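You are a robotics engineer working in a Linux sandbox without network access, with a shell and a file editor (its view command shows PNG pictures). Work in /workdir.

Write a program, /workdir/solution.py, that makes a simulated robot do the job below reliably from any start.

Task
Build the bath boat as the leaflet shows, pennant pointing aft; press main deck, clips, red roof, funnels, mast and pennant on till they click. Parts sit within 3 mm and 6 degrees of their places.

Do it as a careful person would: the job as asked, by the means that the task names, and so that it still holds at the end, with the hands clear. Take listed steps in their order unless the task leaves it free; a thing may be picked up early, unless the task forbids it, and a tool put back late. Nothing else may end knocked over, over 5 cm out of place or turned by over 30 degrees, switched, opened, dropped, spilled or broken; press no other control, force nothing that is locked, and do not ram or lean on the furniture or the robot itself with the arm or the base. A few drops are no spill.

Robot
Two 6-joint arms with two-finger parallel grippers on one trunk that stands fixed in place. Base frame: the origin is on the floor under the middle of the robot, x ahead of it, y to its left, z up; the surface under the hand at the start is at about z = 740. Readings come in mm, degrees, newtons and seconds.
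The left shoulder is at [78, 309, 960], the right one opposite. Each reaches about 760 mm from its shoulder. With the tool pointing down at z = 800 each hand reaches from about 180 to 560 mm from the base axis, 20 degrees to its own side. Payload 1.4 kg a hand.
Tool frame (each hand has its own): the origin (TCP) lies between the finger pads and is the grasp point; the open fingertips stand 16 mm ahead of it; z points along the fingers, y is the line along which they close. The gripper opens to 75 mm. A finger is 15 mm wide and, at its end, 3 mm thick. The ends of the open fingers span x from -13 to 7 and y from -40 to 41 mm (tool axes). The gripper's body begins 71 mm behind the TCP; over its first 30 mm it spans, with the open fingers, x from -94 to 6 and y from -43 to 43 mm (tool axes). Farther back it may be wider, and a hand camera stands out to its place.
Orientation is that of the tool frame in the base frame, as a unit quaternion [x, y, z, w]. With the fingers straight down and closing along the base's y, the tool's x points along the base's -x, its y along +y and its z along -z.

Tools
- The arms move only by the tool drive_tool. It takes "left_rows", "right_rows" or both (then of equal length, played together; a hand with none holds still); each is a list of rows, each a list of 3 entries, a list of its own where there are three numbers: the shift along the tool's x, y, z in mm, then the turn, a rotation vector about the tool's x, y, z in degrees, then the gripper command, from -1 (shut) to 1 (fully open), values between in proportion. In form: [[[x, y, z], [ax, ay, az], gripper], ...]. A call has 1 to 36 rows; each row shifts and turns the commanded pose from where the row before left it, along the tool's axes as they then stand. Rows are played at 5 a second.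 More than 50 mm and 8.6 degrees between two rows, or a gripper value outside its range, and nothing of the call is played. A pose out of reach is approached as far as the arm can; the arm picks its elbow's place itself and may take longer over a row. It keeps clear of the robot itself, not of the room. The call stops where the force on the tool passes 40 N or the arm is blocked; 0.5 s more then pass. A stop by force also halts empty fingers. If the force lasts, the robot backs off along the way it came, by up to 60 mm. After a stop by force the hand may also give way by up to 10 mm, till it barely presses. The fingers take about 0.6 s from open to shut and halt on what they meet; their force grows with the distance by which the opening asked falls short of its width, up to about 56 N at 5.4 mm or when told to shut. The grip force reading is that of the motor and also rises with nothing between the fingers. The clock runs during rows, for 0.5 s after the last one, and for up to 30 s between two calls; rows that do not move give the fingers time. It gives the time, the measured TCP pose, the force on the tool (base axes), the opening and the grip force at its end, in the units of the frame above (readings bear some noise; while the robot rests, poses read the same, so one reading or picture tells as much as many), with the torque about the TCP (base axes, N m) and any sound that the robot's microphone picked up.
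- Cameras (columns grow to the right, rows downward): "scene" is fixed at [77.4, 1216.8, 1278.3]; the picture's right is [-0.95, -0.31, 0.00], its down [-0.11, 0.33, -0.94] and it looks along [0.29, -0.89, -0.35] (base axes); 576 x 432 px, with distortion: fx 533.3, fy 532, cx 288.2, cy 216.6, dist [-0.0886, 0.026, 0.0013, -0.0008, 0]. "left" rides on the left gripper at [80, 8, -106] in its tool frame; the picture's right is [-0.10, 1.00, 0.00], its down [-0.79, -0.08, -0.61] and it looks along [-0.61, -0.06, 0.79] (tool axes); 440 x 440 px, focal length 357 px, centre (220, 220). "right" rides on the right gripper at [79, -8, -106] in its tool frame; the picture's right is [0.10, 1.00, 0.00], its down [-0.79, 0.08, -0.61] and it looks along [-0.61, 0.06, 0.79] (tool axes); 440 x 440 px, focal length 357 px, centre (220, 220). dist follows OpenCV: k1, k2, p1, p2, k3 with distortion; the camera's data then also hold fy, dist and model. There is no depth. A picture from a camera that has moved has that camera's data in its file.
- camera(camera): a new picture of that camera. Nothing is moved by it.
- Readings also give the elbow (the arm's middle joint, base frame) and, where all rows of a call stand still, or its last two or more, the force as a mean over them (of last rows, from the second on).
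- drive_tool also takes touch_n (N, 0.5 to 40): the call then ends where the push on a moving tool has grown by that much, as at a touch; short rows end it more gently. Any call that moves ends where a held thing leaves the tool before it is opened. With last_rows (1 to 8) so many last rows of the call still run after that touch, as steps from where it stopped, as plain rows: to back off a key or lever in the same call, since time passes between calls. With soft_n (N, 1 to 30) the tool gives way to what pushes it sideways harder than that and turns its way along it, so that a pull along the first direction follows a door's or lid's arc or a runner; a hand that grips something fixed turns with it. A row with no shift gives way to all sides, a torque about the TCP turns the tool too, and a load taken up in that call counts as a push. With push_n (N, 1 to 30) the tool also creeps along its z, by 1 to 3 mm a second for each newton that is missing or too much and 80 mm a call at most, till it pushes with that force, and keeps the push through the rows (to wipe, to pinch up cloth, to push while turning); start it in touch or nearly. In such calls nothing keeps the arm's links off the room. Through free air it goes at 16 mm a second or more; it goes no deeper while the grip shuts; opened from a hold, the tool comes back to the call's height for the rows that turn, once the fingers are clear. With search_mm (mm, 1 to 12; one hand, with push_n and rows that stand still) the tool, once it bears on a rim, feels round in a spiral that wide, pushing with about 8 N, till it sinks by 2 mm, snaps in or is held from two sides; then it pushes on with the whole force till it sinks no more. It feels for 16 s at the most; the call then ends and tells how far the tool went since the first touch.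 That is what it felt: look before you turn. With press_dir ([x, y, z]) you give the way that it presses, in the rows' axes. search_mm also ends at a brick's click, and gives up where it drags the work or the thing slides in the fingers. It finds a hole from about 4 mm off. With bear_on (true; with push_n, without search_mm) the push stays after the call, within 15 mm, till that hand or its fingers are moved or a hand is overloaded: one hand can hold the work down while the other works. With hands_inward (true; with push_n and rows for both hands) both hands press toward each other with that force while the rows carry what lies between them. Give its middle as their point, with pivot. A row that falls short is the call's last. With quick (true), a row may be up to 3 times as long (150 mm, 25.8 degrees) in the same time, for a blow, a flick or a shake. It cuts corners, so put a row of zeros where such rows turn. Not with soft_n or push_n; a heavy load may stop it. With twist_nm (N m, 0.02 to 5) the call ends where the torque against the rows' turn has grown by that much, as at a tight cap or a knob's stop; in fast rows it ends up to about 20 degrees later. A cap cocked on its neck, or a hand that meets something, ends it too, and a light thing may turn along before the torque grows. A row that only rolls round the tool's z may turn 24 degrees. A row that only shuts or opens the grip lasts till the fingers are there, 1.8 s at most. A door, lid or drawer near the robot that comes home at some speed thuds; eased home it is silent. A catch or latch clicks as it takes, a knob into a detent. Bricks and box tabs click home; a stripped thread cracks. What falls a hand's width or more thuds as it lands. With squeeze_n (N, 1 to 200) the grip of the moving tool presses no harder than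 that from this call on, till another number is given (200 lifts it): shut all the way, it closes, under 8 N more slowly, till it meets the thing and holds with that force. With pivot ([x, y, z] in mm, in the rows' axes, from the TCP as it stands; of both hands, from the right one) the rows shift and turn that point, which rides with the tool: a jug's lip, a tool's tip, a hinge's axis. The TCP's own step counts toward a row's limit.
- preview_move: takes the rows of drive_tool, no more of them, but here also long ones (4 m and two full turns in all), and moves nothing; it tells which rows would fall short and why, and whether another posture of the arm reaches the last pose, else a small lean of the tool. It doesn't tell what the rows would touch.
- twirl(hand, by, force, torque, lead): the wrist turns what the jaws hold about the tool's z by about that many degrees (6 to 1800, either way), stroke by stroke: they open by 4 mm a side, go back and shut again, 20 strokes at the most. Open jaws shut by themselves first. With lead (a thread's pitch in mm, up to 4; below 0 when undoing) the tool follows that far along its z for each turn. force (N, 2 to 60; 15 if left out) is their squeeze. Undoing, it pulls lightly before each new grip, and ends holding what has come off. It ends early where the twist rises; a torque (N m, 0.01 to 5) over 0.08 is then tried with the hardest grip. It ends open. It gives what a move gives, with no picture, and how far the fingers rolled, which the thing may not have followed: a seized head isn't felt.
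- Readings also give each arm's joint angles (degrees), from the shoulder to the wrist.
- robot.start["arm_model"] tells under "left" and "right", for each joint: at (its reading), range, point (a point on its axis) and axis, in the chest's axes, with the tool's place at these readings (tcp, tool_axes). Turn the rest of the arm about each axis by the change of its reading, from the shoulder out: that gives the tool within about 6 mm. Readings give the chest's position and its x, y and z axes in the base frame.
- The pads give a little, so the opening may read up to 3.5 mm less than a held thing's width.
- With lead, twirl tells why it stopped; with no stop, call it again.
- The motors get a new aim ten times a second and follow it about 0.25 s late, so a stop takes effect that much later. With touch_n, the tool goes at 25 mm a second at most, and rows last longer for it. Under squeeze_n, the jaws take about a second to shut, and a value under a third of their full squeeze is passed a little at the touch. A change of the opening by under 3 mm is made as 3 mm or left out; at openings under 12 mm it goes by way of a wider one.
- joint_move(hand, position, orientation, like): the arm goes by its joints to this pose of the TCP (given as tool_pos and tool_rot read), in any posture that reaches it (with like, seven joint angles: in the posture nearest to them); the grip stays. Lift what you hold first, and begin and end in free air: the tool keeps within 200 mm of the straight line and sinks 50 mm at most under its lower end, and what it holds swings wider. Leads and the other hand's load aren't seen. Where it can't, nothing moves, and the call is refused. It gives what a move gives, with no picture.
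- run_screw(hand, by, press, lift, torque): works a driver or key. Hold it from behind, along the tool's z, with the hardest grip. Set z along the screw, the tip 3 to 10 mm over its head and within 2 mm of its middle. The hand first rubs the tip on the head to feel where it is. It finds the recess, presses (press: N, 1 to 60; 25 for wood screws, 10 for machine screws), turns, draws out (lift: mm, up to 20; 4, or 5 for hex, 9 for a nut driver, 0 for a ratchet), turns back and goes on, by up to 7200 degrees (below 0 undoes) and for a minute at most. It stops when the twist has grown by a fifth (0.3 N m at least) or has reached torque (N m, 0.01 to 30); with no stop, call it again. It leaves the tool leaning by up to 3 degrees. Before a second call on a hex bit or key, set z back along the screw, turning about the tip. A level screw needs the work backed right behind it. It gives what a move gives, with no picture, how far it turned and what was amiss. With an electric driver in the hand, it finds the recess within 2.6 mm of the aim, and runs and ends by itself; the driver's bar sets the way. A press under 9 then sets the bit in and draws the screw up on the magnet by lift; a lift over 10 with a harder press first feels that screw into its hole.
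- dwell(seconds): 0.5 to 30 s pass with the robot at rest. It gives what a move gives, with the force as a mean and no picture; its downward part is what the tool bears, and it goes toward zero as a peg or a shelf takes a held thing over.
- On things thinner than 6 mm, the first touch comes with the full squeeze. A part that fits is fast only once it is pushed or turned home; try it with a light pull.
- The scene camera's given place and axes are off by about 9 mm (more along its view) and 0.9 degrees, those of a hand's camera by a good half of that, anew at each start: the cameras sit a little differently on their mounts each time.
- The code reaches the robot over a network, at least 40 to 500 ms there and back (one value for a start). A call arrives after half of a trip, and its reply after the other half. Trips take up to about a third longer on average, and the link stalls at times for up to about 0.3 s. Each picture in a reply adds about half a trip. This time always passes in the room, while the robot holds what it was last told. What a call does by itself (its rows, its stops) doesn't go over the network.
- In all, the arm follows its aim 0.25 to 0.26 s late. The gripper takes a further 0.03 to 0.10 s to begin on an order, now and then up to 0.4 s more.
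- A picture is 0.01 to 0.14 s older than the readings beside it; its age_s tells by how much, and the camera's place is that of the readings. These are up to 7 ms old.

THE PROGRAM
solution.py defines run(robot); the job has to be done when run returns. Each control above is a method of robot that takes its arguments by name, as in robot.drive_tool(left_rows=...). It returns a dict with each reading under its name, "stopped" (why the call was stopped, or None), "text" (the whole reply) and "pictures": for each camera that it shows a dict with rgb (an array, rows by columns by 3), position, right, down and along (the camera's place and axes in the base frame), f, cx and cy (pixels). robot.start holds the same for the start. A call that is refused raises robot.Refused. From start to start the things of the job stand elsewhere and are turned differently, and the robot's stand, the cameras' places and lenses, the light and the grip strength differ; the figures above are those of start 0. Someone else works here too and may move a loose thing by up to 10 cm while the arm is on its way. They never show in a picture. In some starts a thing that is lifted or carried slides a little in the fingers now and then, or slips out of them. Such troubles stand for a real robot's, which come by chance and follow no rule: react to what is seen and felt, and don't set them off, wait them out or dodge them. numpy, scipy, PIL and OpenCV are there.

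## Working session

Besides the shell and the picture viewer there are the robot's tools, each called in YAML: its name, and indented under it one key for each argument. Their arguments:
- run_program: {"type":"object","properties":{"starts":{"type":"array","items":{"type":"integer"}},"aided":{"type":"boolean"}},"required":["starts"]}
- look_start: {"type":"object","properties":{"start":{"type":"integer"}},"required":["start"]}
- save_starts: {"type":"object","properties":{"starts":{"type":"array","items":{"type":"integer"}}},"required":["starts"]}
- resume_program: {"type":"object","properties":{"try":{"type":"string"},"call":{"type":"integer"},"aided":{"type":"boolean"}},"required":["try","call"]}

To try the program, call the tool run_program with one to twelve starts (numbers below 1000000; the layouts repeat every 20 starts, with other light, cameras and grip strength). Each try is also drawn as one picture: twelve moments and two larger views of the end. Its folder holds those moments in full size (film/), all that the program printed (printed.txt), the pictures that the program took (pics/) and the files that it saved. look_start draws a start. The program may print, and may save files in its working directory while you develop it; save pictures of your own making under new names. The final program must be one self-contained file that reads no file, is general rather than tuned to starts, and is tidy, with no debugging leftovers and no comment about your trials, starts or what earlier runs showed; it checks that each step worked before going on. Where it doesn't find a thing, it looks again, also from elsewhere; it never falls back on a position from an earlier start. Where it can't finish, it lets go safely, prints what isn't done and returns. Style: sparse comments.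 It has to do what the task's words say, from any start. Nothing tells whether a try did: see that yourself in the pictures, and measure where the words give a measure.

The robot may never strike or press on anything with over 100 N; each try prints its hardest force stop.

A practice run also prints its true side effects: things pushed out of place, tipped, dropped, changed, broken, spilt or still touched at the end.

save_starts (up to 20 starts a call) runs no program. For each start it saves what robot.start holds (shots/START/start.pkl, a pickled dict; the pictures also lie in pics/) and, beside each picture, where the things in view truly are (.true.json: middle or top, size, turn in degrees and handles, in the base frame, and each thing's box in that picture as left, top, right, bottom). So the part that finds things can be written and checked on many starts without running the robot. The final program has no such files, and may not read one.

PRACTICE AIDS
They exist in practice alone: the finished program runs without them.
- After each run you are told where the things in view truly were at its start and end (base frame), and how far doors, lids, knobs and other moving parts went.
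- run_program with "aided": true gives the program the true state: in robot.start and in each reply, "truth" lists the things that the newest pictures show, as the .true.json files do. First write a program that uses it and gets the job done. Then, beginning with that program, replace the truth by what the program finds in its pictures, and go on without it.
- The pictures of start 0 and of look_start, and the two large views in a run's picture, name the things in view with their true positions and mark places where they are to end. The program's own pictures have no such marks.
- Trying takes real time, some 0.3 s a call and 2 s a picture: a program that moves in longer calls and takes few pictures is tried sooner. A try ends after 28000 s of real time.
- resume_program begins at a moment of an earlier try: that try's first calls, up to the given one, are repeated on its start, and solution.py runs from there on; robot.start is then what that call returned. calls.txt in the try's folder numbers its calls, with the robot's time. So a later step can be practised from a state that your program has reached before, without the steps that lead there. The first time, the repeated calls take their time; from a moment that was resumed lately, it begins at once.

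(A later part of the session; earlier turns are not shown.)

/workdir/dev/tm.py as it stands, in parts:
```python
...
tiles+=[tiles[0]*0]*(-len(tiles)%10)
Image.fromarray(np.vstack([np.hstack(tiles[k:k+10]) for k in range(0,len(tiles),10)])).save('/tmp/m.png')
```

run_program:
  starts: [101,102,103,104,105,106,107,108]

```text
start 101: the program ran to its end; ended at 1061 s after 613 calls; force stops 0; side effects: none; picture: runs/062_start101/film.png
truly, at the start (base frame, mm): boat hull middle [532.0, 59.0, 762.0], turned -88.0 degrees; ballast weight middle [423.0, 450.0, 755.0], turned -90.0 degrees; clockwork motor middle [423.0, 365.0, 757.0], turned -90.0 degrees; paddle wheel middle [450.0, 272.0, 775.0], turned -90.0 degrees; saloon cabin middle [500.0, 450.0, 760.0], turned -90.0 degrees; sun deck middle [645.0, -170.0, 757.0], turned -90.0 degrees; wheelhouse middle [645.0, -265.0, 758.0], turned -90.0 degrees; life ring middle [570.0, -340.0, 749.0], turned -90.0 degrees; funnel crown middle [495.0, -150.0, 752.0], turned -90.0 degrees; funnel crown middle [495.0, -210.0, 752.0], turned -90.0 degrees; blue sailor middle [423.0, -330.0, 767.0], turned -90.0 degrees; green sailor middle [423.0, -160.0, 767.0], turned -90.0 degrees; orange sailor middle [423.0, -245.0, 767.0], turned -90.0 degrees; boat deck middle [627.0, 363.0, 755.0], turned -90.0 degrees; axle clip middle [530.0, 385.0, 756.0], turned -90.0 degrees; axle clip middle [530.0, 325.0, 756.0], turned -90.0 degrees
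truly, at the end (base frame, mm): boat hull middle [360.0, 44.0, 762.0], turned -89.0 degrees; paddle wheel middle [359.0, 171.0, 770.0], turned -89.0 degrees; saloon cabin middle [361.0, 55.0, 794.0], turned -89.0 degrees; sun deck middle [361.0, 55.0, 816.0], turned -89.0 degrees; wheelhouse middle [362.0, 36.0, 829.0], turned -89.0 degrees; life ring middle [361.0, 78.0, 820.0], turned -89.0 degrees; funnel crown middle [333.0, -11.0, 842.0], turned -89.0 degrees; funnel crown middle [389.0, -11.0, 842.0], turned -89.0 degrees; blue sailor middle [332.0, 120.0, 801.0], turned -90.0 degrees; green sailor middle [387.0, 121.0, 801.0], turned -88.0 degrees; orange sailor middle [362.0, -42.0, 801.0], turned -92.0 degrees; boat deck middle [361.0, 23.0, 785.0], turned -89.0 degrees; axle clip middle [319.0, 171.0, 784.0], turned -89.0 degrees; axle clip middle [399.0, 172.0, 784.0], turned -88.0 degrees; wheelhouse roof middle [362.0, 36.0, 843.0], turned -89.0 degrees; funnel middle [333.0, -11.0, 812.0], turned -89.0 degrees
The boat is built.

start 102: the program ran to its end; ended at 968 s after 685 calls; force stops 0; side effects: none; picture: runs/062_start102/film.png
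truly, at the start (base frame, mm): boat hull middle [567.0, 56.0, 762.0], turned -96.0 degrees; ballast weight middle [423.0, 450.0, 755.0], turned -90.0 degrees; clockwork motor middle [423.0, 365.0, 757.0], turned -90.0 degrees; paddle wheel middle [450.0, 272.0, 775.0], turned -90.0 degrees; saloon cabin middle [500.0, 450.0, 760.0], turned -90.0 degrees; sun deck middle [645.0, -170.0, 757.0], turned -90.0 degrees; wheelhouse middle [645.0, -265.0, 758.0], turned -90.0 degrees; life ring middle [570.0, -340.0, 749.0], turned -90.0 degrees; funnel crown middle [495.0, -150.0, 752.0], turned -90.0 degrees; funnel crown middle [495.0, -210.0, 752.0], turned -90.0 degrees; blue sailor middle [423.0, -330.0, 767.0], turned -90.0 degrees; green sailor middle [423.0, -160.0, 767.0], turned -90.0 degrees; orange sailor middle [423.0, -245.0, 767.0], turned -90.0 degrees; boat deck middle [627.0, 363.0, 755.0], turned -90.0 degrees; axle clip middle [530.0, 385.0, 756.0], turned -90.0 degrees; axle clip middle [530.0, 325.0, 756.0], turned -90.0 degrees
truly, at the end (base frame, mm): boat hull middle [358.0, 56.0, 762.0], turned -90.0 degrees; paddle wheel middle [358.0, 183.0, 770.0], turned -91.0 degrees; saloon cabin middle [358.0, 67.0, 794.0], turned -91.0 degrees; sun deck middle [359.0, 67.0, 816.0], turned -91.0 degrees; wheelhouse middle [359.0, 48.0, 829.0], turned -91.0 degrees; life ring middle [358.0, 89.0, 820.0], turned -90.0 degrees; funnel crown middle [330.0, 2.0, 842.0], turned -90.0 degrees; funnel crown middle [386.0, 2.0, 842.0], turned -90.0 degrees; blue sailor middle [331.0, 133.0, 801.0], turned -91.0 degrees; green sailor middle [387.0, 132.0, 801.0], turned -90.0 degrees; orange sailor middle [356.0, -30.0, 801.0], turned -90.0 degrees; boat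 deck middle [357.0, 35.0, 785.0], turned -91.0 degrees; axle clip middle [398.0, 184.0, 784.0], turned -90.0 degrees; axle clip middle [318.0, 184.0, 784.0], turned -91.0 degrees; wheelhouse roof middle [359.0, 48.0, 843.0], turned -91.0 degrees; funnel middle [329.0, 2.0, 812.0], turned -91.0 degrees
Trouble: the fingers missed the crown
The boat is built.

start 103: the program ran to its end; ended at 1051 s after 674 calls; force stops 0; side effects: none; picture: runs/062_start103/film.png
truly, at the start (base frame, mm): boat hull middle [534.0, 57.0, 762.0], turned -90.0 degrees; ballast weight middle [423.0, 450.0, 755.0], turned -90.0 degrees; clockwork motor middle [423.0, 365.0, 757.0], turned -90.0 degrees; paddle wheel middle [450.0, 272.0, 775.0], turned -90.0 degrees; saloon cabin middle [500.0, 450.0, 760.0], turned -90.0 degrees; sun deck middle [645.0, -170.0, 757.0], turned -90.0 degrees; wheelhouse middle [645.0, -265.0, 758.0], turned -90.0 degrees; life ring middle [570.0, -340.0, 749.0], turned -90.0 degrees; funnel crown middle [495.0, -150.0, 752.0], turned -90.0 degrees; funnel crown middle [495.0, -210.0, 752.0], turned -90.0 degrees; blue sailor middle [423.0, -330.0, 767.0], turned -90.0 degrees; green sailor middle [423.0, -160.0, 767.0], turned -90.0 degrees; orange sailor middle [423.0, -245.0, 767.0], turned -90.0 degrees; boat deck middle [627.0, 363.0, 755.0], turned -90.0 degrees; axle clip middle [530.0, 385.0, 756.0], turned -90.0 degrees; axle clip middle [530.0, 325.0, 756.0], turned -90.0 degrees
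truly, at the end (base frame, mm): boat hull middle [366.0, 48.0, 762.0], turned -91.0 degrees; paddle wheel middle [368.0, 175.0, 770.0], turned -91.0 degrees; saloon cabin middle [367.0, 59.0, 794.0], turned -91.0 degrees; sun deck middle [367.0, 59.0, 816.0], turned -91.0 degrees; wheelhouse middle [368.0, 40.0, 829.0], turned -91.0 degrees; life ring middle [367.0, 81.0, 820.0], turned -88.0 degrees; funnel crown middle [338.0, -7.0, 842.0], turned -91.0 degrees; funnel crown middle [394.0, -8.0, 842.0], turned -90.0 degrees; blue sailor middle [340.0, 124.0, 801.0], turned -91.0 degrees; green sailor middle [396.0, 124.0, 801.0], turned -91.0 degrees; orange sailor middle [365.0, -39.0, 801.0], turned -90.0 degrees; boat deck middle [366.0, 27.0, 785.0], turned -91.0 degrees; axle clip middle [328.0, 176.0, 784.0], turned -91.0 degrees; axle clip middle [408.0, 174.0, 784.0], turned -91.0 degrees; wheelhouse roof middle [368.0, 40.0, 843.0], turned -91.0 degrees; funnel middle [337.0, -7.0, 812.0], turned -91.0 degrees
Trouble: the hull is not where it was
The boat is built.

start 104: the program ran to its end; ended at 1095 s after 660 calls; force stops 0; side effects: none; picture: runs/062_start104/film.png
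truly, at the start (base frame, mm): boat hull middle [525.0, 50.0, 762.0], turned -91.0 degrees; ballast weight middle [423.0, 450.0, 755.0], turned -90.0 degrees; clockwork motor middle [423.0, 365.0, 757.0], turned -90.0 degrees; paddle wheel middle [450.0, 272.0, 775.0], turned -90.0 degrees; saloon cabin middle [500.0, 450.0, 760.0], turned -90.0 degrees; sun deck middle [645.0, -170.0, 757.0], turned -90.0 degrees; wheelhouse middle [645.0, -265.0, 758.0], turned -90.0 degrees; life ring middle [570.0, -340.0, 749.0], turned -90.0 degrees; funnel crown middle [495.0, -150.0, 752.0], turned -90.0 degrees; funnel crown middle [495.0, -210.0, 752.0], turned -90.0 degrees; blue sailor middle [423.0, -330.0, 767.0], turned -90.0 degrees; green sailor middle [423.0, -160.0, 767.0], turned -90.0 degrees; orange sailor middle [423.0, -245.0, 767.0], turned -90.0 degrees; boat deck middle [627.0, 363.0, 755.0], turned -90.0 degrees; axle clip middle [530.0, 385.0, 756.0], turned -90.0 degrees; axle clip middle [530.0, 325.0, 756.0], turned -90.0 degrees
truly, at the end (base frame, mm): boat hull middle [350.0, 52.0, 762.0], turned -88.0 degrees; paddle wheel middle [346.0, 179.0, 770.0], turned -88.0 degrees; saloon cabin middle [350.0, 63.0, 794.0], turned -88.0 degrees; sun deck middle [350.0, 63.0, 816.0], turned -88.0 degrees; wheelhouse middle [351.0, 44.0, 829.0], turned -88.0 degrees; life ring middle [349.0, 85.0, 820.0], turned -83.0 degrees; funnel crown middle [323.0, -4.0, 842.0], turned -88.0 degrees; funnel crown middle [380.0, -2.0, 842.0], turned -88.0 degrees; blue sailor middle [320.0, 127.0, 801.0], turned -89.0 degrees; green sailor middle [376.0, 129.0, 801.0], turned -89.0 degrees; orange sailor middle [353.0, -34.0, 801.0], turned -88.0 degrees; boat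 deck middle [351.0, 31.0, 785.0], turned -88.0 degrees; axle clip middle [306.0, 178.0, 784.0], turned -87.0 degrees; axle clip middle [386.0, 181.0, 784.0], turned -88.0 degrees; wheelhouse roof middle [351.0, 44.0, 843.0], turned -89.0 degrees; funnel middle [324.0, -4.0, 812.0], turned -88.0 degrees
The boat is built.

start 105: the program ran to its end; ended at 952 s after 702 calls; force stops 0; side effects: none; picture: runs/062_start105/film.png
truly, at the start (base frame, mm): boat hull middle [515.0, 51.0, 762.0], turned -92.0 degrees; ballast weight middle [423.0, 450.0, 755.0], turned -90.0 degrees; clockwork motor middle [423.0, 365.0, 757.0], turned -90.0 degrees; paddle wheel middle [450.0, 272.0, 775.0], turned -90.0 degrees; saloon cabin middle [500.0, 450.0, 760.0], turned -90.0 degrees; sun deck middle [645.0, -170.0, 757.0], turned -90.0 degrees; wheelhouse middle [645.0, -265.0, 758.0], turned -90.0 degrees; life ring middle [570.0, -340.0, 749.0], turned -90.0 degrees; funnel crown middle [495.0, -150.0, 752.0], turned -90.0 degrees; funnel crown middle [495.0, -210.0, 752.0], turned -90.0 degrees; blue sailor middle [423.0, -330.0, 767.0], turned -90.0 degrees; green sailor middle [423.0, -160.0, 767.0], turned -90.0 degrees; orange sailor middle [423.0, -245.0, 767.0], turned -90.0 degrees; boat deck middle [627.0, 363.0, 755.0], turned -90.0 degrees; axle clip middle [530.0, 385.0, 756.0], turned -90.0 degrees; axle clip middle [530.0, 325.0, 756.0], turned -90.0 degrees
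truly, at the end (base frame, mm): boat hull middle [362.0, 51.0, 762.0], turned -89.0 degrees; paddle wheel middle [359.0, 179.0, 770.0], turned -89.0 degrees; saloon cabin middle [362.0, 61.0, 794.0], turned -89.0 degrees; sun deck middle [362.0, 62.0, 816.0], turned -89.0 degrees; wheelhouse middle [363.0, 42.0, 829.0], turned -89.0 degrees; life ring middle [362.0, 84.0, 820.0], turned -89.0 degrees; funnel crown middle [335.0, -4.0, 842.0], turned -89.0 degrees; funnel crown middle [391.0, -3.0, 842.0], turned -88.0 degrees; blue sailor middle [332.0, 127.0, 801.0], turned -89.0 degrees; green sailor middle [388.0, 128.0, 801.0], turned -90.0 degrees; orange sailor middle [363.0, -35.0, 801.0], turned -89.0 degrees; boat deck middle [362.0, 30.0, 785.0], turned -89.0 degrees; axle clip middle [319.0, 178.0, 784.0], turned -89.0 degrees; wheelhouse roof middle [363.0, 42.0, 843.0], turned -90.0 degrees; funnel middle [335.0, -4.0, 812.0], turned -89.0 degrees; funnel middle [391.0, -3.0, 812.0], turned -89.0 degrees
Trouble: the deck is not where it was
The boat is built.

start 106: the program ran to its end; ended at 935 s after 646 calls; force stops 0; side effects: none; picture: runs/062_start106/film.png
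truly, at the start (base frame, mm): boat hull middle [512.0, 48.0, 762.0], turned -91.0 degrees; ballast weight middle [428.0, 446.0, 755.0], turned -89.0 degrees; clockwork motor middle [429.0, 361.0, 757.0], turned -89.0 degrees; paddle wheel middle [457.0, 269.0, 775.0], turned -89.0 degrees; saloon cabin middle [505.0, 447.0, 760.0], turned -89.0 degrees; sun deck middle [658.0, -171.0, 757.0], turned -89.0 degrees; wheelhouse middle [659.0, -266.0, 758.0], turned -89.0 degrees; life ring middle [585.0, -342.0, 749.0], turned -89.0 degrees; funnel crown middle [508.0, -153.0, 752.0], turned -89.0 degrees; funnel crown middle [509.0, -213.0, 752.0], turned -89.0 degrees; blue sailor middle [438.0, -334.0, 767.0], turned -89.0 degrees; green sailor middle [436.0, -164.0, 767.0], turned -89.0 degrees; orange sailor middle [437.0, -249.0, 767.0], turned -89.0 degrees; boat deck middle [633.0, 362.0, 755.0], turned -89.0 degrees; axle clip middle [536.0, 382.0, 756.0], turned -89.0 degrees; axle clip middle [537.0, 322.0, 756.0], turned -89.0 degrees
truly, at the end (base frame, mm): boat hull middle [360.0, 49.0, 762.0], turned -88.0 degrees; paddle wheel middle [357.0, 177.0, 770.0], turned -88.0 degrees; saloon cabin middle [361.0, 60.0, 794.0], turned -89.0 degrees; sun deck middle [361.0, 61.0, 816.0], turned -89.0 degrees; wheelhouse middle [362.0, 41.0, 829.0], turned -89.0 degrees; life ring middle [361.0, 84.0, 820.0], turned -118.0 degrees; funnel crown middle [334.0, -6.0, 842.0], turned -87.0 degrees; funnel crown middle [390.0, -5.0, 842.0], turned -88.0 degrees; blue sailor middle [330.0, 124.0, 801.0], turned -88.0 degrees; green sailor middle [386.0, 126.0, 801.0], turned -86.0 degrees; orange sailor middle [362.0, -37.0, 801.0], turned -87.0 degrees;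 boat deck middle [361.0, 28.0, 785.0], turned -88.0 degrees; axle clip middle [317.0, 176.0, 784.0], turned -88.0 degrees; axle clip middle [397.0, 178.0, 784.0], turned -88.0 degrees; wheelhouse roof middle [362.0, 41.0, 843.0], turned -89.0 degrees; funnel middle [334.0, -6.0, 812.0], turned -87.0 degrees
The boat is built.

start 107: the program ran to its end; ended at 936 s after 657 calls; force stops 0; side effects: none; picture: runs/062_start107/film.png
truly, at the start (base frame, mm): boat hull middle [527.0, 59.0, 762.0], turned -89.0 degrees; ballast weight middle [429.0, 446.0, 755.0], turned -91.0 degrees; clockwork motor middle [427.0, 361.0, 757.0], turned -91.0 degrees; paddle wheel middle [453.0, 268.0, 775.0], turned -91.0 degrees; saloon cabin middle [506.0, 444.0, 760.0], turned -91.0 degrees; sun deck middle [641.0, -178.0, 757.0], turned -91.0 degrees; wheelhouse middle [639.0, -273.0, 758.0], turned -91.0 degrees; life ring middle [563.0, -347.0, 749.0], turned -91.0 degrees; funnel crown middle [491.0, -156.0, 752.0], turned -91.0 degrees; funnel crown middle [490.0, -216.0, 752.0], turned -91.0 degrees; blue sailor middle [416.0, -335.0, 767.0], turned -91.0 degrees; green sailor middle [419.0, -164.0, 767.0], turned -91.0 degrees; orange sailor middle [418.0, -250.0, 767.0], turned -91.0 degrees; boat deck middle [632.0, 356.0, 755.0], turned -91.0 degrees; axle clip middle [535.0, 379.0, 756.0], turned -91.0 degrees; axle clip middle [534.0, 319.0, 756.0], turned -91.0 degrees
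truly, at the end (base frame, mm): boat hull middle [362.0, 50.0, 762.0], turned -89.0 degrees; paddle wheel middle [360.0, 177.0, 770.0], turned -89.0 degrees; saloon cabin middle [362.0, 61.0, 794.0], turned -89.0 degrees; sun deck middle [363.0, 61.0, 816.0], turned -89.0 degrees; wheelhouse middle [363.0, 40.0, 829.0], turned -89.0 degrees; life ring middle [362.0, 84.0, 820.0], turned -86.0 degrees; funnel crown middle [391.0, -4.0, 842.0], turned -90.0 degrees; funnel crown middle [335.0, -5.0, 842.0], turned -90.0 degrees; blue sailor middle [332.0, 126.0, 801.0], turned -90.0 degrees; green sailor middle [389.0, 127.0, 801.0], turned -89.0 degrees; orange sailor middle [363.0, -36.0, 801.0], turned -90.0 degrees; boat deck middle [362.0, 29.0, 785.0], turned -89.0 degrees; axle clip middle [319.0, 177.0, 784.0], turned -89.0 degrees; axle clip middle [399.0, 178.0, 784.0], turned -88.0 degrees; wheelhouse roof middle [363.0, 40.0, 843.0], turned -89.0 degrees; funnel middle [391.0, -4.0, 812.0], turned -90.0 degrees
Trouble: the ballast is not where it was
The boat is built.

start 108: the program ran to its end; ended at 1601 s after 926 calls; force stops 0; side effects: none; picture: runs/062_start108/film.png
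truly, at the start (base frame, mm): boat hull middle [532.0, 67.0, 762.0], turned -85.0 degrees; ballast weight middle [423.0, 450.0, 755.0], turned -90.0 degrees; clockwork motor middle [423.0, 365.0, 757.0], turned -90.0 degrees; paddle wheel middle [450.0, 272.0, 775.0], turned -90.0 degrees; saloon cabin middle [500.0, 450.0, 760.0], turned -90.0 degrees; sun deck middle [645.0, -170.0, 757.0], turned -90.0 degrees; wheelhouse middle [645.0, -265.0, 758.0], turned -90.0 degrees; life ring middle [570.0, -340.0, 749.0], turned -90.0 degrees; funnel crown middle [495.0, -150.0, 752.0], turned -90.0 degrees; funnel crown middle [495.0, -210.0, 752.0], turned -90.0 degrees; blue sailor middle [423.0, -330.0, 767.0], turned -90.0 degrees; green sailor middle [423.0, -160.0, 767.0], turned -90.0 degrees; orange sailor middle [423.0, -245.0, 767.0], turned -90.0 degrees; boat deck middle [627.0, 363.0, 755.0], turned -90.0 degrees; axle clip middle [530.0, 385.0, 756.0], turned -90.0 degrees; axle clip middle [530.0, 325.0, 756.0], turned -90.0 degrees
truly, at the end (base frame, mm): boat hull middle [367.0, 46.0, 762.0], turned -89.0 degrees; paddle wheel middle [363.0, 173.0, 770.0], turned -89.0 degrees; saloon cabin middle [367.0, 56.0, 794.0], turned -88.0 degrees; sun deck middle [368.0, 56.0, 816.0], turned -88.0 degrees; wheelhouse middle [369.0, 36.0, 829.0], turned -89.0 degrees; life ring middle [366.0, 78.0, 820.0], turned -88.0 degrees; funnel crown middle [341.0, -10.0, 842.0], turned -89.0 degrees; funnel crown middle [396.0, -8.0, 842.0], turned -89.0 degrees; blue sailor middle [337.0, 121.0, 801.0], turned -88.0 degrees; green sailor middle [393.0, 123.0, 801.0], turned 63.0 degrees; orange sailor middle [369.0, -41.0, 801.0], turned 123.0 degrees; boat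 deck middle [367.0, 25.0, 785.0], turned -88.0 degrees; axle clip middle [323.0, 172.0, 784.0], turned -88.0 degrees; axle clip middle [403.0, 174.0, 784.0], turned -87.0 degrees; wheelhouse roof middle [369.0, 36.0, 843.0], turned -89.0 degrees; funnel middle [396.0, -8.0, 812.0], turned -89.0 degrees
Trouble: the orange sailor slipped out of the fingers
Trouble: the green sailor is not to be seen
Trouble: there is no way to grip the green sailor
Trouble: there is no way to grip the green sailor
Trouble: there is no way to grip the green sailor
Trouble: there is no way to grip the green sailor
The boat is built.
```

```bash
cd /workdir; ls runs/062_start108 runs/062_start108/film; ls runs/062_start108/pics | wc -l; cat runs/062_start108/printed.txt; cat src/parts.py
```

```text
runs/062_start108:
calls.txt
film
film.png
pics
printed.txt
solution.py

runs/062_start108/film:
00_0s.png
01_55s.png
02_104s.png
03_153s.png
04_235s.png
05_366s.png
06_564s.png
07_738s.png
08_917s.png
09_1082s.png
10_1339s.png
11_1601s.png
558
Trouble: the orange sailor slipped out of the fingers
Trouble: the green sailor is not to be seen
Trouble: there is no way to grip the green sailor
Trouble: there is no way to grip the green sailor
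Trouble: there is no way to grip the green sailor
Trouble: there is no way to grip the green sailor
The boat is built.
from vis import *

TABLE, TRAY = 740.0, 744.6
LYING = pose(rot('x', 90))


def boat_outline(*starboard):
    half = np.array(starboard, float) * [1, -1]
    return np.vstack([half, half[::-1] * [1, -1]])


def inset(outline, by):
    n = unit(np.roll(outline, -1, 0) - outline)[:, ::-1] * [-1, 1]
    m = np.roll(n, 1, 0)
    return outline + by * (n + m) / (1 + (n * m).sum(1))[:, None]


def hull_shape():
    rim = boat_outline((-99.9, 55), (53.9, 55), (99, 44), (129, 25), (141, 8))
    walls = [(5.9, 0), (0, 33.8), (0, 44), (2.4, 44), (2.4, 33), (2.8, 32.5), (8.2, 5)]
    solids = [loft([level(inset(rim, by), z) for by, z in walls], ['red'] + ['white'] * 3 + ['red'] * 3)]
    for x, length, width in ((-53.8, 55.2, 43.2), (33, 71, 37.5)):
        solids.append(loft([level(rectangle(length - by, width - by, x), z)
                            for by, z in ((0, 5), (0, 11.8), (5.4, 11.8), (5.4, 5))], 'red', closed=True))
    for y in (40, -40):
        for aft, fore, top in ((-141.8, -132.8, 41.7), (-132.8, -123, 25.5), (-123, -99.9, 41.7)):
            solids.append(box(fore - aft, 10, 16.3, top, 'red', (aft + fore) / 2, y))
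    return Shape(*solids)


def deck_shape():
    edge = boat_outline((-116.8, 50.8), (32.9, 50.8), (76.8, 40.1), (105.4, 21.9), (116.1, 6.7))
    rings = [lathe([(14.4, 4.3), (14.4, 9.2), (11.8, 9.2), (11.8, 4.3)], 'tan', x, y, closed=True)
             for x, y in ((-98.2, 28.4), (-98.2, -28.4), (65, 0))]
    pegs = [lathe([(r, 4.3), (r, top)], 'tan', x, y, sides=16)
            for x, y, r, top in ((33, 28, 4.8, 15.4), (33, -28, 4.8, 15.4), (98, 0, 3.3, 14.5))]
    return Shape(loft([level(edge, 0), level(edge, 4.3)], 'tan'),
                 box(68.2, 41.2, 4.3, 19.7, 'tan', -32, bevel=1.3), *rings, *pegs)


def wheel_shape():
    return Shape(*[lathe([(21.9, z), (21.9, z + 3.2)], 'yellow', place=LYING, sides=32) for z in (-33, 29.8)],
                 *[box(3, 41.8, -29.8, 29.8, 'yellow', place=LYING @ at(yaw=a)) for a in (0, 60, 120)],
                 lathe([(4, -46.8), (4, 46.8)], 'steel', place=LYING, sides=12))


def sailor_shape(colour):
    return Shape(lathe([(10.8, 0), (11, 18), (10.6, 20.4), (5.8, 26.7)], colour),
                 lathe([(5.8, 26.7), (8.2, 29.9), (9.4, 38.7)], 'skin'),
                 lathe([(9.5, 38.7), (9.5, 41.2), (6, 44.2)], 'white'))


def house_shape(length, width, height, sill, lintel, side_panes, end_panes):
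    """Panes are given as their width and the places of their middles."""
    return Shape(hood(length, width, height, 3.3, height - 3.3, 'white', bevel=0.5),
                 *[box(side_panes[0], 1, sill, lintel, 'glass', x, s * (width / 2 - 0.4))
                   for x in side_panes[1] for s in (1, -1)],
                 *[box(1, end_panes[0], sill, lintel, 'glass', s * (length / 2 - 0.4), y)
                   for y in end_panes[1] for s in (1, -1)])


def stack(colour, *steps):
    bottoms = [0] + [top for _, top in steps]
    return [lathe([(r, z), (r, top)], colour) for (r, top), z in zip(steps, bottoms)]


SHAPES = {
    'hull': hull_shape(),
    'deck': deck_shape(),
    'wheel': wheel_shape(),
    'motor': Shape(box(48, 36, 0, 22.6, 'green', bevel=3), lathe([(11.5, 22.6), (11.5, 23.4)], 'white')),
    'ballast': Shape(box(61.4, 30.1, 0, 19.7, 'steel', bevel=1.5)),
    'clip': Shape(box(25.4, 11.9, 7.3, 17, 'black', bevel=1.2), box(7.8, 9.4, 0, 7.3, 'black')),
    'cabin': house_shape(76.6, 48.7, 30.9, 9.4, 22.6, (9.9, np.arange(-2, 3) * 13.75), (14.4, (-10.2, 10.2))),
    'sun deck': Shape(hood(83.4, 55.6, 12.2, 3, 6.2, 'blue', bevel=1),
                      box(27, 27, 12.2, 21.5, 'blue', 20.2, bevel=0.6), lathe([(6.7, 12.2), (6.7, 24.3)], 'blue', -21.8)),
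    'life ring': Shape(lathe([(13.8, 0), (16.3, 2.5), (16.3, 6.7), (13.8, 9.2), (10.2, 9.2), (7.7, 6.7),
                              (7.7, 2.5), (10.2, 0)], 'orange', closed=True)),
    'wheelhouse': house_shape(35.5, 35.5, 27, 9.2, 18.3, *[(9.8, (-6.9, 6.9))] * 2),
    'roof': Shape(hood(42.3, 42.3, 12, 3, 6.2, 'red', bevel=0.5)),
    'orange sailor': sailor_shape('orange'),
    'green sailor': sailor_shape('green'),
    'blue sailor': sailor_shape('blue'),
    'mast': Shape(*stack('brown', (7.8, 12.4), (5.8, 69.8), (3.2, 82.4))),
    'funnel': Shape(lathe([(10, 0), (10, 36), (10, 46), (10, 56)], ['yellow', 'red', 'yellow', 'yellow']),
                    lathe([(5.5, 56), (5.5, 65.4)], 'yellow')),
    'pennant': Shape(lathe([(7, 0), (7, 18.1), (5.1, 20.3)], 'pink'),
                     loft([level([[-6, 2.5], [-6, 19.2], [-33, 11.3]], z) for z in (-1.5, 1.5)], 'pink', place=LYING)),
    'crown': Shape(lathe([(12.3, 0), (12.3, 13.4), (6, 13.4), (6, 0)], 'black', closed=True)),
}

CRADLE = Shape(*[box(24, 12, -30, 12, 'tray', 0, y) for y in (40, -40)])

# Turns about the upright axis that leave a part looking the same; the parts not listed are round.
SYMMETRY = {'hull': 360, 'deck': 360, 'sun deck': 360, 'pennant': 360, 'wheelhouse': 90, 'roof': 90,
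            'wheel': 180, 'motor': 180, 'ballast': 180, 'clip': 180, 'cabin': 180}
LOOSE_ON_TOP = ('life ring', 'orange sailor', 'green sailor', 'blue sailor', 'crown')
SHOULDERED = ('deck', 'mast')  # held just above a shoulder, so that sliding fingers still press
STAND_HEIGHT = {'hull': TABLE, 'wheel': 774.4, 'clip': 747.0}

# The leaflet's steps: name, kind, what carries it, its place there, how deep it engages, whether it clicks.
Step = namedtuple('Step', 'name kind base place depth clicks')
STEPS = [Step(*step) for step in (
    ('motor', 'motor', 'hull', (-53.8, 0, 5), 7, False),
    ('ballast', 'ballast', 'hull', (33, 0, 5), 7, False),
    ('deck', 'deck', 'hull', (20.8, 0, 34.8), 9, True),
    ('wheel', 'wheel', 'hull', (-127.9, 0, 29.6), 17, False),
    ('port clip', 'clip', 'hull', (-127.9, 40, 34.5), 8.5, True),
    ('starboard clip', 'clip', 'hull', (-127.9, -40, 34.5), 8.5, True),
    ('cabin', 'cabin', 'deck', (-32, 0, 4.3), 16, False),
    ('sun deck', 'sun deck', 'cabin', (0, 0, 24.8), 6.2, False),
    ('life ring', 'life ring', 'sun deck', (-21.8, 0, 12.2), 12, False),
    ('wheelhouse', 'wheelhouse', 'sun deck', (20.2, 0, 12.2), 9.5, False),
    ('roof', 'roof', 'wheelhouse', (0, 0, 20.8), 6.2, True),
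    ('orange sailor', 'orange sailor', 'deck', (65, 0, 4.3), 4.9, False),
    ('green sailor', 'green sailor', 'deck', (-98.2, 28.4, 4.3), 4.9, False),
    ('blue sailor', 'blue sailor', 'deck', (-98.2, -28.4, 4.3), 4.9, False),
    ('mast', 'mast', 'deck', (98, 0, 4.3), 10, True),
    ('port funnel', 'funnel', 'deck', (33, 28, 4.3), 11, True),
    ('starboard funnel', 'funnel', 'deck', (33, -28, 4.3), 11, True),
    ('pennant', 'pennant', 'mast', (0, 0, 69.8), 12.5, True),
    ('port crown', 'crown', 'port funnel', (0, 0, 56), 9.5, False),
    ('starboard crown', 'crown', 'starboard funnel', (0, 0, 56), 9.5, False),
)]

# Ways to hold a part: where the fingertips go, the width there, and the headings of the hand in the part's frame.
ALONG, ACROSS, AROUND = (90, -90), (0, 180), tuple(range(-180, 180, 15))
GRIPS = {
    'hull': [((-98.6, 0, 33), 8, ALONG), ((-98.7, 0, 40.3), 2.4, ALONG),
             *[((x, y, 40.3), 2.4, ACROSS) for x in (0, -45) for y in (53.8, -53.8)]],
    'motor': [((0, 0, 10), 47.6, ALONG), ((0, 0, 10), 35.6, ACROSS)],
    'ballast': [((0, 0, 10), 61.4, ALONG), ((0, 0, 10), 30.1, ACROSS)],
    'deck': [((-32, 0, 8), 67.6, ALONG)],
    'wheel': [((0, 0, 10), 3, ALONG)],
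    'clip': [((0, y, z), 25.4, ALONG) for z, y in ((10, 0), (10, 3.5), (10, -3.5), (12.5, 5), (12.5, -5))],
    'cabin': [((0, 0, 13), 48.7, ACROSS)],
    'sun deck': [((20, 0, 15), 26.6, ALONG), ((0, 0, 4), 55.3, ACROSS), ((-21.8, 0, 16), 13.4, AROUND)],
    'life ring': [((0, 0, 2.8), 32.6, AROUND)],
    'wheelhouse': [((0, 0, 12), 35.5, ALONG + ACROSS)],
    'roof': [((0, 0, 3.5), 42.3, ALONG + ACROSS), *[((0, y, 4.5), 42.3, ALONG) for y in (7, -7)],
             *[((x, 0, 4.5), 42.3, ACROSS) for x in (7, -7)]],
    'mast': [((0, 0, z), 11.6, AROUND) for z in (15.5, 32, 48)],
    'funnel': [((0, 0, z), 20, AROUND) for z in (24, 38)],
    'pennant': [((0, 0, 4), 14, (0, 15, -15, 180, 165, -165))],
    'crown': [((0, 0, 3), 24.8, AROUND)],
    **{colour + ' sailor': [((0, 0, 9), 22, AROUND)] for colour in ('orange', 'green', 'blue')},
}

# Held so, a part hides the boat from the camera and can only be laid down elsewhere.
SHIFTING_GRIPS = {'deck': [((-12, 0, 8), 40.8, ACROSS)]}

# Ways to hold a part that has tumbled: the middle of the grip, its width, and the part's axis along which it closes.
TURNING_GRIPS = {
    'motor': [((0, 0, 11), width, axis) for axis, width in enumerate((47.6, 35.6, 22.6))],
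    'ballast': [((0, 0, 10), width, axis) for axis, width in enumerate((61.4, 30.1, 19.7))],
    'wheelhouse': [((0, 0, 13.5), width, axis) for axis, width in enumerate((35.5, 35.5, 27))],
    'roof': [((0, 0, 6), width, axis) for axis, width in enumerate((42.3, 42.3, 12))],
    'clip': [((0, 0, 12), width, axis) for axis, width in enumerate((25.4, 11.9))],
    'cabin': [((0, 0, 15), 48.7, 1), *[((x, y, 15.4), 30.9, 2) for x in (28, -28) for y in (14, -14)]],
    'sun deck': [((20, 0, 19.5), 26.6, 0), *[((x, 0, 6), 55.3, 1) for x in (0, 25, -25)],
                 *[((x, y, 6), 12.2, 2) for x in (34, -34) for y in (21, -21)]],
    'life ring': [((0, 0, 4.6), 32.6, 1)],
    'mast': [((0, 0, 40), 11.6, 1)],
    'funnel': [((0, 0, 32), 20, 1)],
    'pennant': [((0, 0, 9), 14, 1), ((0, 0, 10), 20.3, 2)],
    'crown': [((0, 0, 6.7), 24.8, 1)],
    **{colour + ' sailor': [((0, 0, 14), 22, 1)] for colour in ('orange', 'green', 'blue')},
}

FINGERTIP, FINGER_END = np.array([0.5, 0.0, 16.0]), np.array([3.2, 0.0, 16.0])
# Sections of a finger in the tool frame: z, near x, far x, inner y, outer y.
FINGER = np.array([[-66, 8.8, -92, 3.0, 22.0], [-53, 8.8, -92, 2.8, 22.0], [-46, 8.8, -68, 2.6, 19.5],
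                   [-36, 8.8, -49, 2.0, 15.2], [-24, 8.8, -39.4, 1.5, 10.2], [-12, 8.3, -28.4, 0.7, 6.1],
                   [-2, 8.4, -19.7, 0.1, 4.3], [6, 8.3, -12.7, -0.1, 3.0], [13, 8.0, -5.3, -0.2, 2.0],
                   [16, 5.1, -2.7, 0.1, 1.8]])


def gripper_shape(opening):
    fingers = [loft([level(np.array([[far, inner], [near, inner], [near, outer], [far, outer]])[::s] * [1, s]
                           + [0, s * opening / 2], z) for z, near, far, inner, outer in FINGER], 'finger')
               for s in (1, -1)]
    return Shape(*fingers, box(104, 150, -100, -64, 'finger', -42))
```

View /workdir/runs/062_start108/film.png

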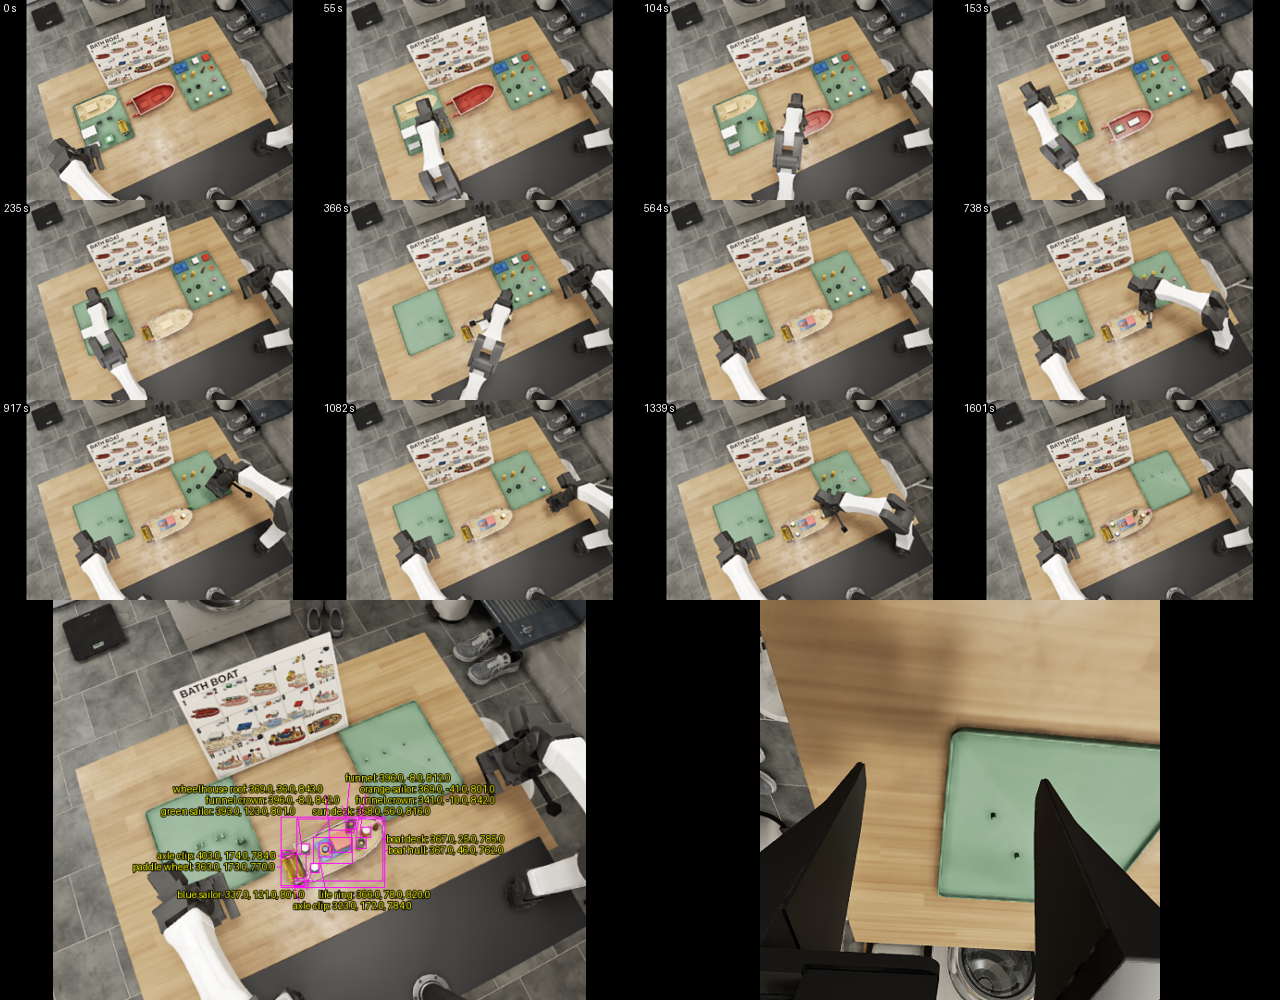

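```bash
cd /workdir; ls runs/062_start108/pics | sed -n '1,6p'; grep -n "camera" runs/062_start108/calls.txt | wc -l; awk 'NR>=405 && NR<=440' runs/062_start108/calls.txt | cut -c1-150; cat dev/rf.py | head -40
```

```text
000_left.json
000_left.png
000_right.json
000_right.png
000_scene.json
000_scene.png
276
405 613.1 s drive_tool
406 613.3 s camera
407 618.6 s drive_tool
408 623.8 s drive_tool
409 624.0 s camera
410 624.7 s camera
411 629.5 s drive_tool
412 633.7 s drive_tool
413 633.9 s camera
414 639.3 s drive_tool
415 639.5 s camera
416 662.0 s drive_tool
417 663.3 s drive_tool
418 663.5 s camera
419 665.1 s drive_tool
420 666.4 s drive_tool
421 666.6 s camera
422 668.0 s drive_tool
423 668.9 s drive_tool
424 670.6 s drive_tool
425 672.0 s drive_tool
426 672.2 s camera
427 680.0 s drive_tool
428 680.2 s camera
429 682.5 s drive_tool
430 682.8 s camera
431 684.9 s drive_tool
432 686.2 s drive_tool
433 687.5 s drive_tool
434 688.9 s drive_tool
435 690.2 s drive_tool
436 691.5 s drive_tool
437 692.8 s drive_tool
438 694.1 s drive_tool
439 695.7 s drive_tool
440 697.2 s drive_tool
"""helpers: replay the pictures of a run of the final build (needs shots/START/start.pkl)"""
import sys; sys.path.insert(0,'/workdir/src')
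from job import *
import pickle,glob,json,os
from PIL import Image
np.set_printoptions(precision=2,suppress=True,linewidth=200)
def pics(run):
    for f in sorted(glob.glob(f'/workdir/runs/{run}/pics/*.png')):
        n,side=os.path.basename(f)[:-4].split('_')
        if int(n): yield int(n),side,np.array(Image.open(f).convert('RGB')),json.load(open(f[:-4]+'.json'))
class Fake:
    def __init__(s,n): s.start=pickle.load(open(f'/workdir/shots/{n}/start.pkl','rb'))
def begin(run):
    b=Builder(Fake(run.split('start')[1])); P=list(pics(run))
    for k,hand in enumerate(b.hands):
        hand.mount,sc=find_mount(hand.given_mount,[(Picture(p[2]),o) for p,o in zip(P[3*k:3*k+3],(0,37.5,75))])
    return b,P[6:]
def view(b,p):
    h=b.world.hands[p[1]]; b.world.note(h,camera_pose(p[3])@inv(h.given_mount)); h.opening=75
    return View(b.world,h,p[2])
```

```bash
cd /workdir; cat > dev/pv.py <<'E'
"""pv.py run first last [step] [s=] [c=]: montage of the raw pictures of a run (by picture number)"""
import sys,glob,os,cv2,numpy as np
o=dict(a.split('=') for a in sys.argv if '=' in a); a=[x for x in sys.argv[1:] if '=' not in x]
F=[f for f in sorted(glob.glob(f'/workdir/runs/{a[0]}/pics/*.png')) if int(a[1])<=int(os.path.basename(f).split('_')[0])<=int(a[2])][::int(a[3]) if a[3:] else 1]
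s,c=int(o.get('s',220)),int(o.get('c',6)); ims=[]
for f in F:
    im=cv2.resize(cv2.imread(f),(s,s),interpolation=cv2.INTER_AREA); cv2.putText(im,os.path.basename(f)[:5],(3,14),0,.5,(0,255,255),1); ims.append(im)
ims+=[ims[0]*0]*(-len(ims)%c)
cv2.imwrite('/tmp/m.png',np.vstack([np.hstack(ims[i:i+c]) for i in range(0,len(ims),c)]))
E
ls runs/062_start108/pics/*.png | tail -2; python3 dev/pv.py 062_start108 116 190 2
```

```text
runs/062_start108/pics/987_left.png
runs/062_start108/pics/990_right.png
```

View /tmp/m.png

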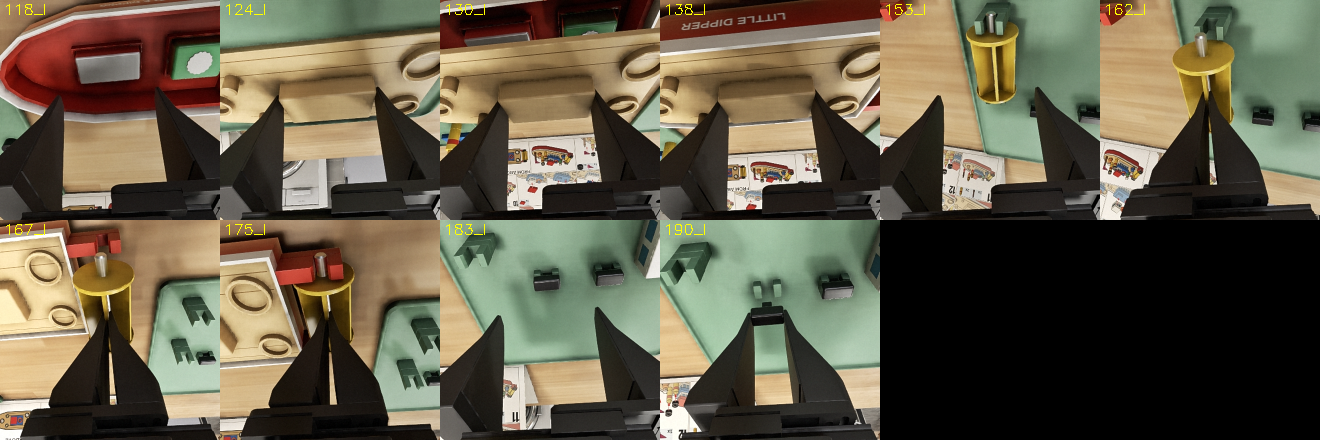

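```bash
cd /workdir; python3 dev/pv.py 062_start108 405 560 1 s=170 c=8
```

```text
(no output)
```

View /tmp/m.png

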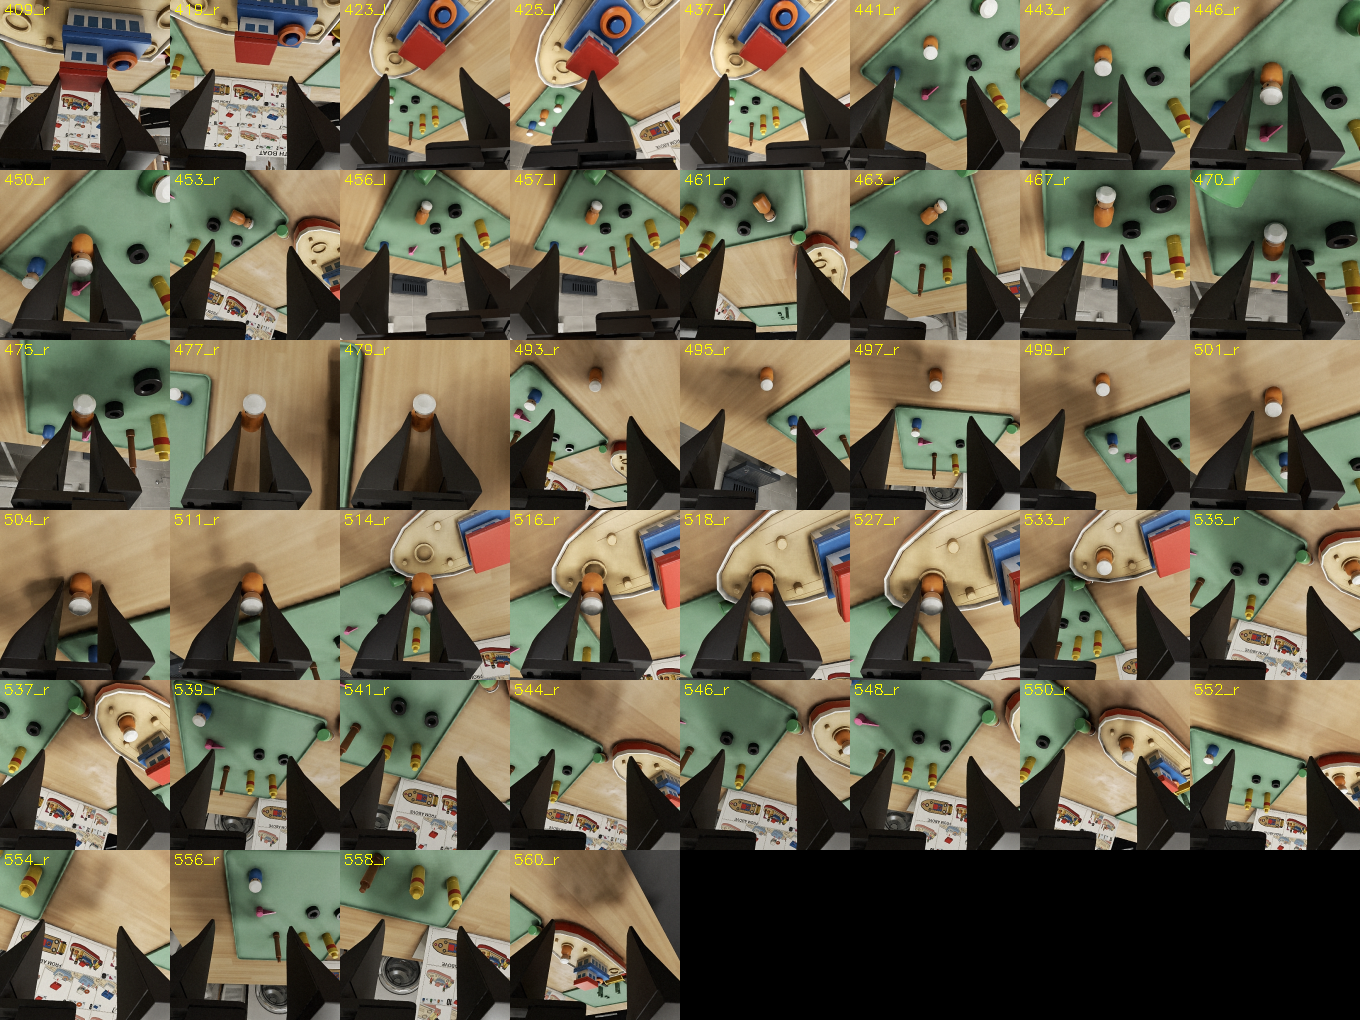

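```bash
cd /workdir; python3 dev/pv.py 062_start108 561 720 1 s=150 c=9
```

```text
(no output)
```

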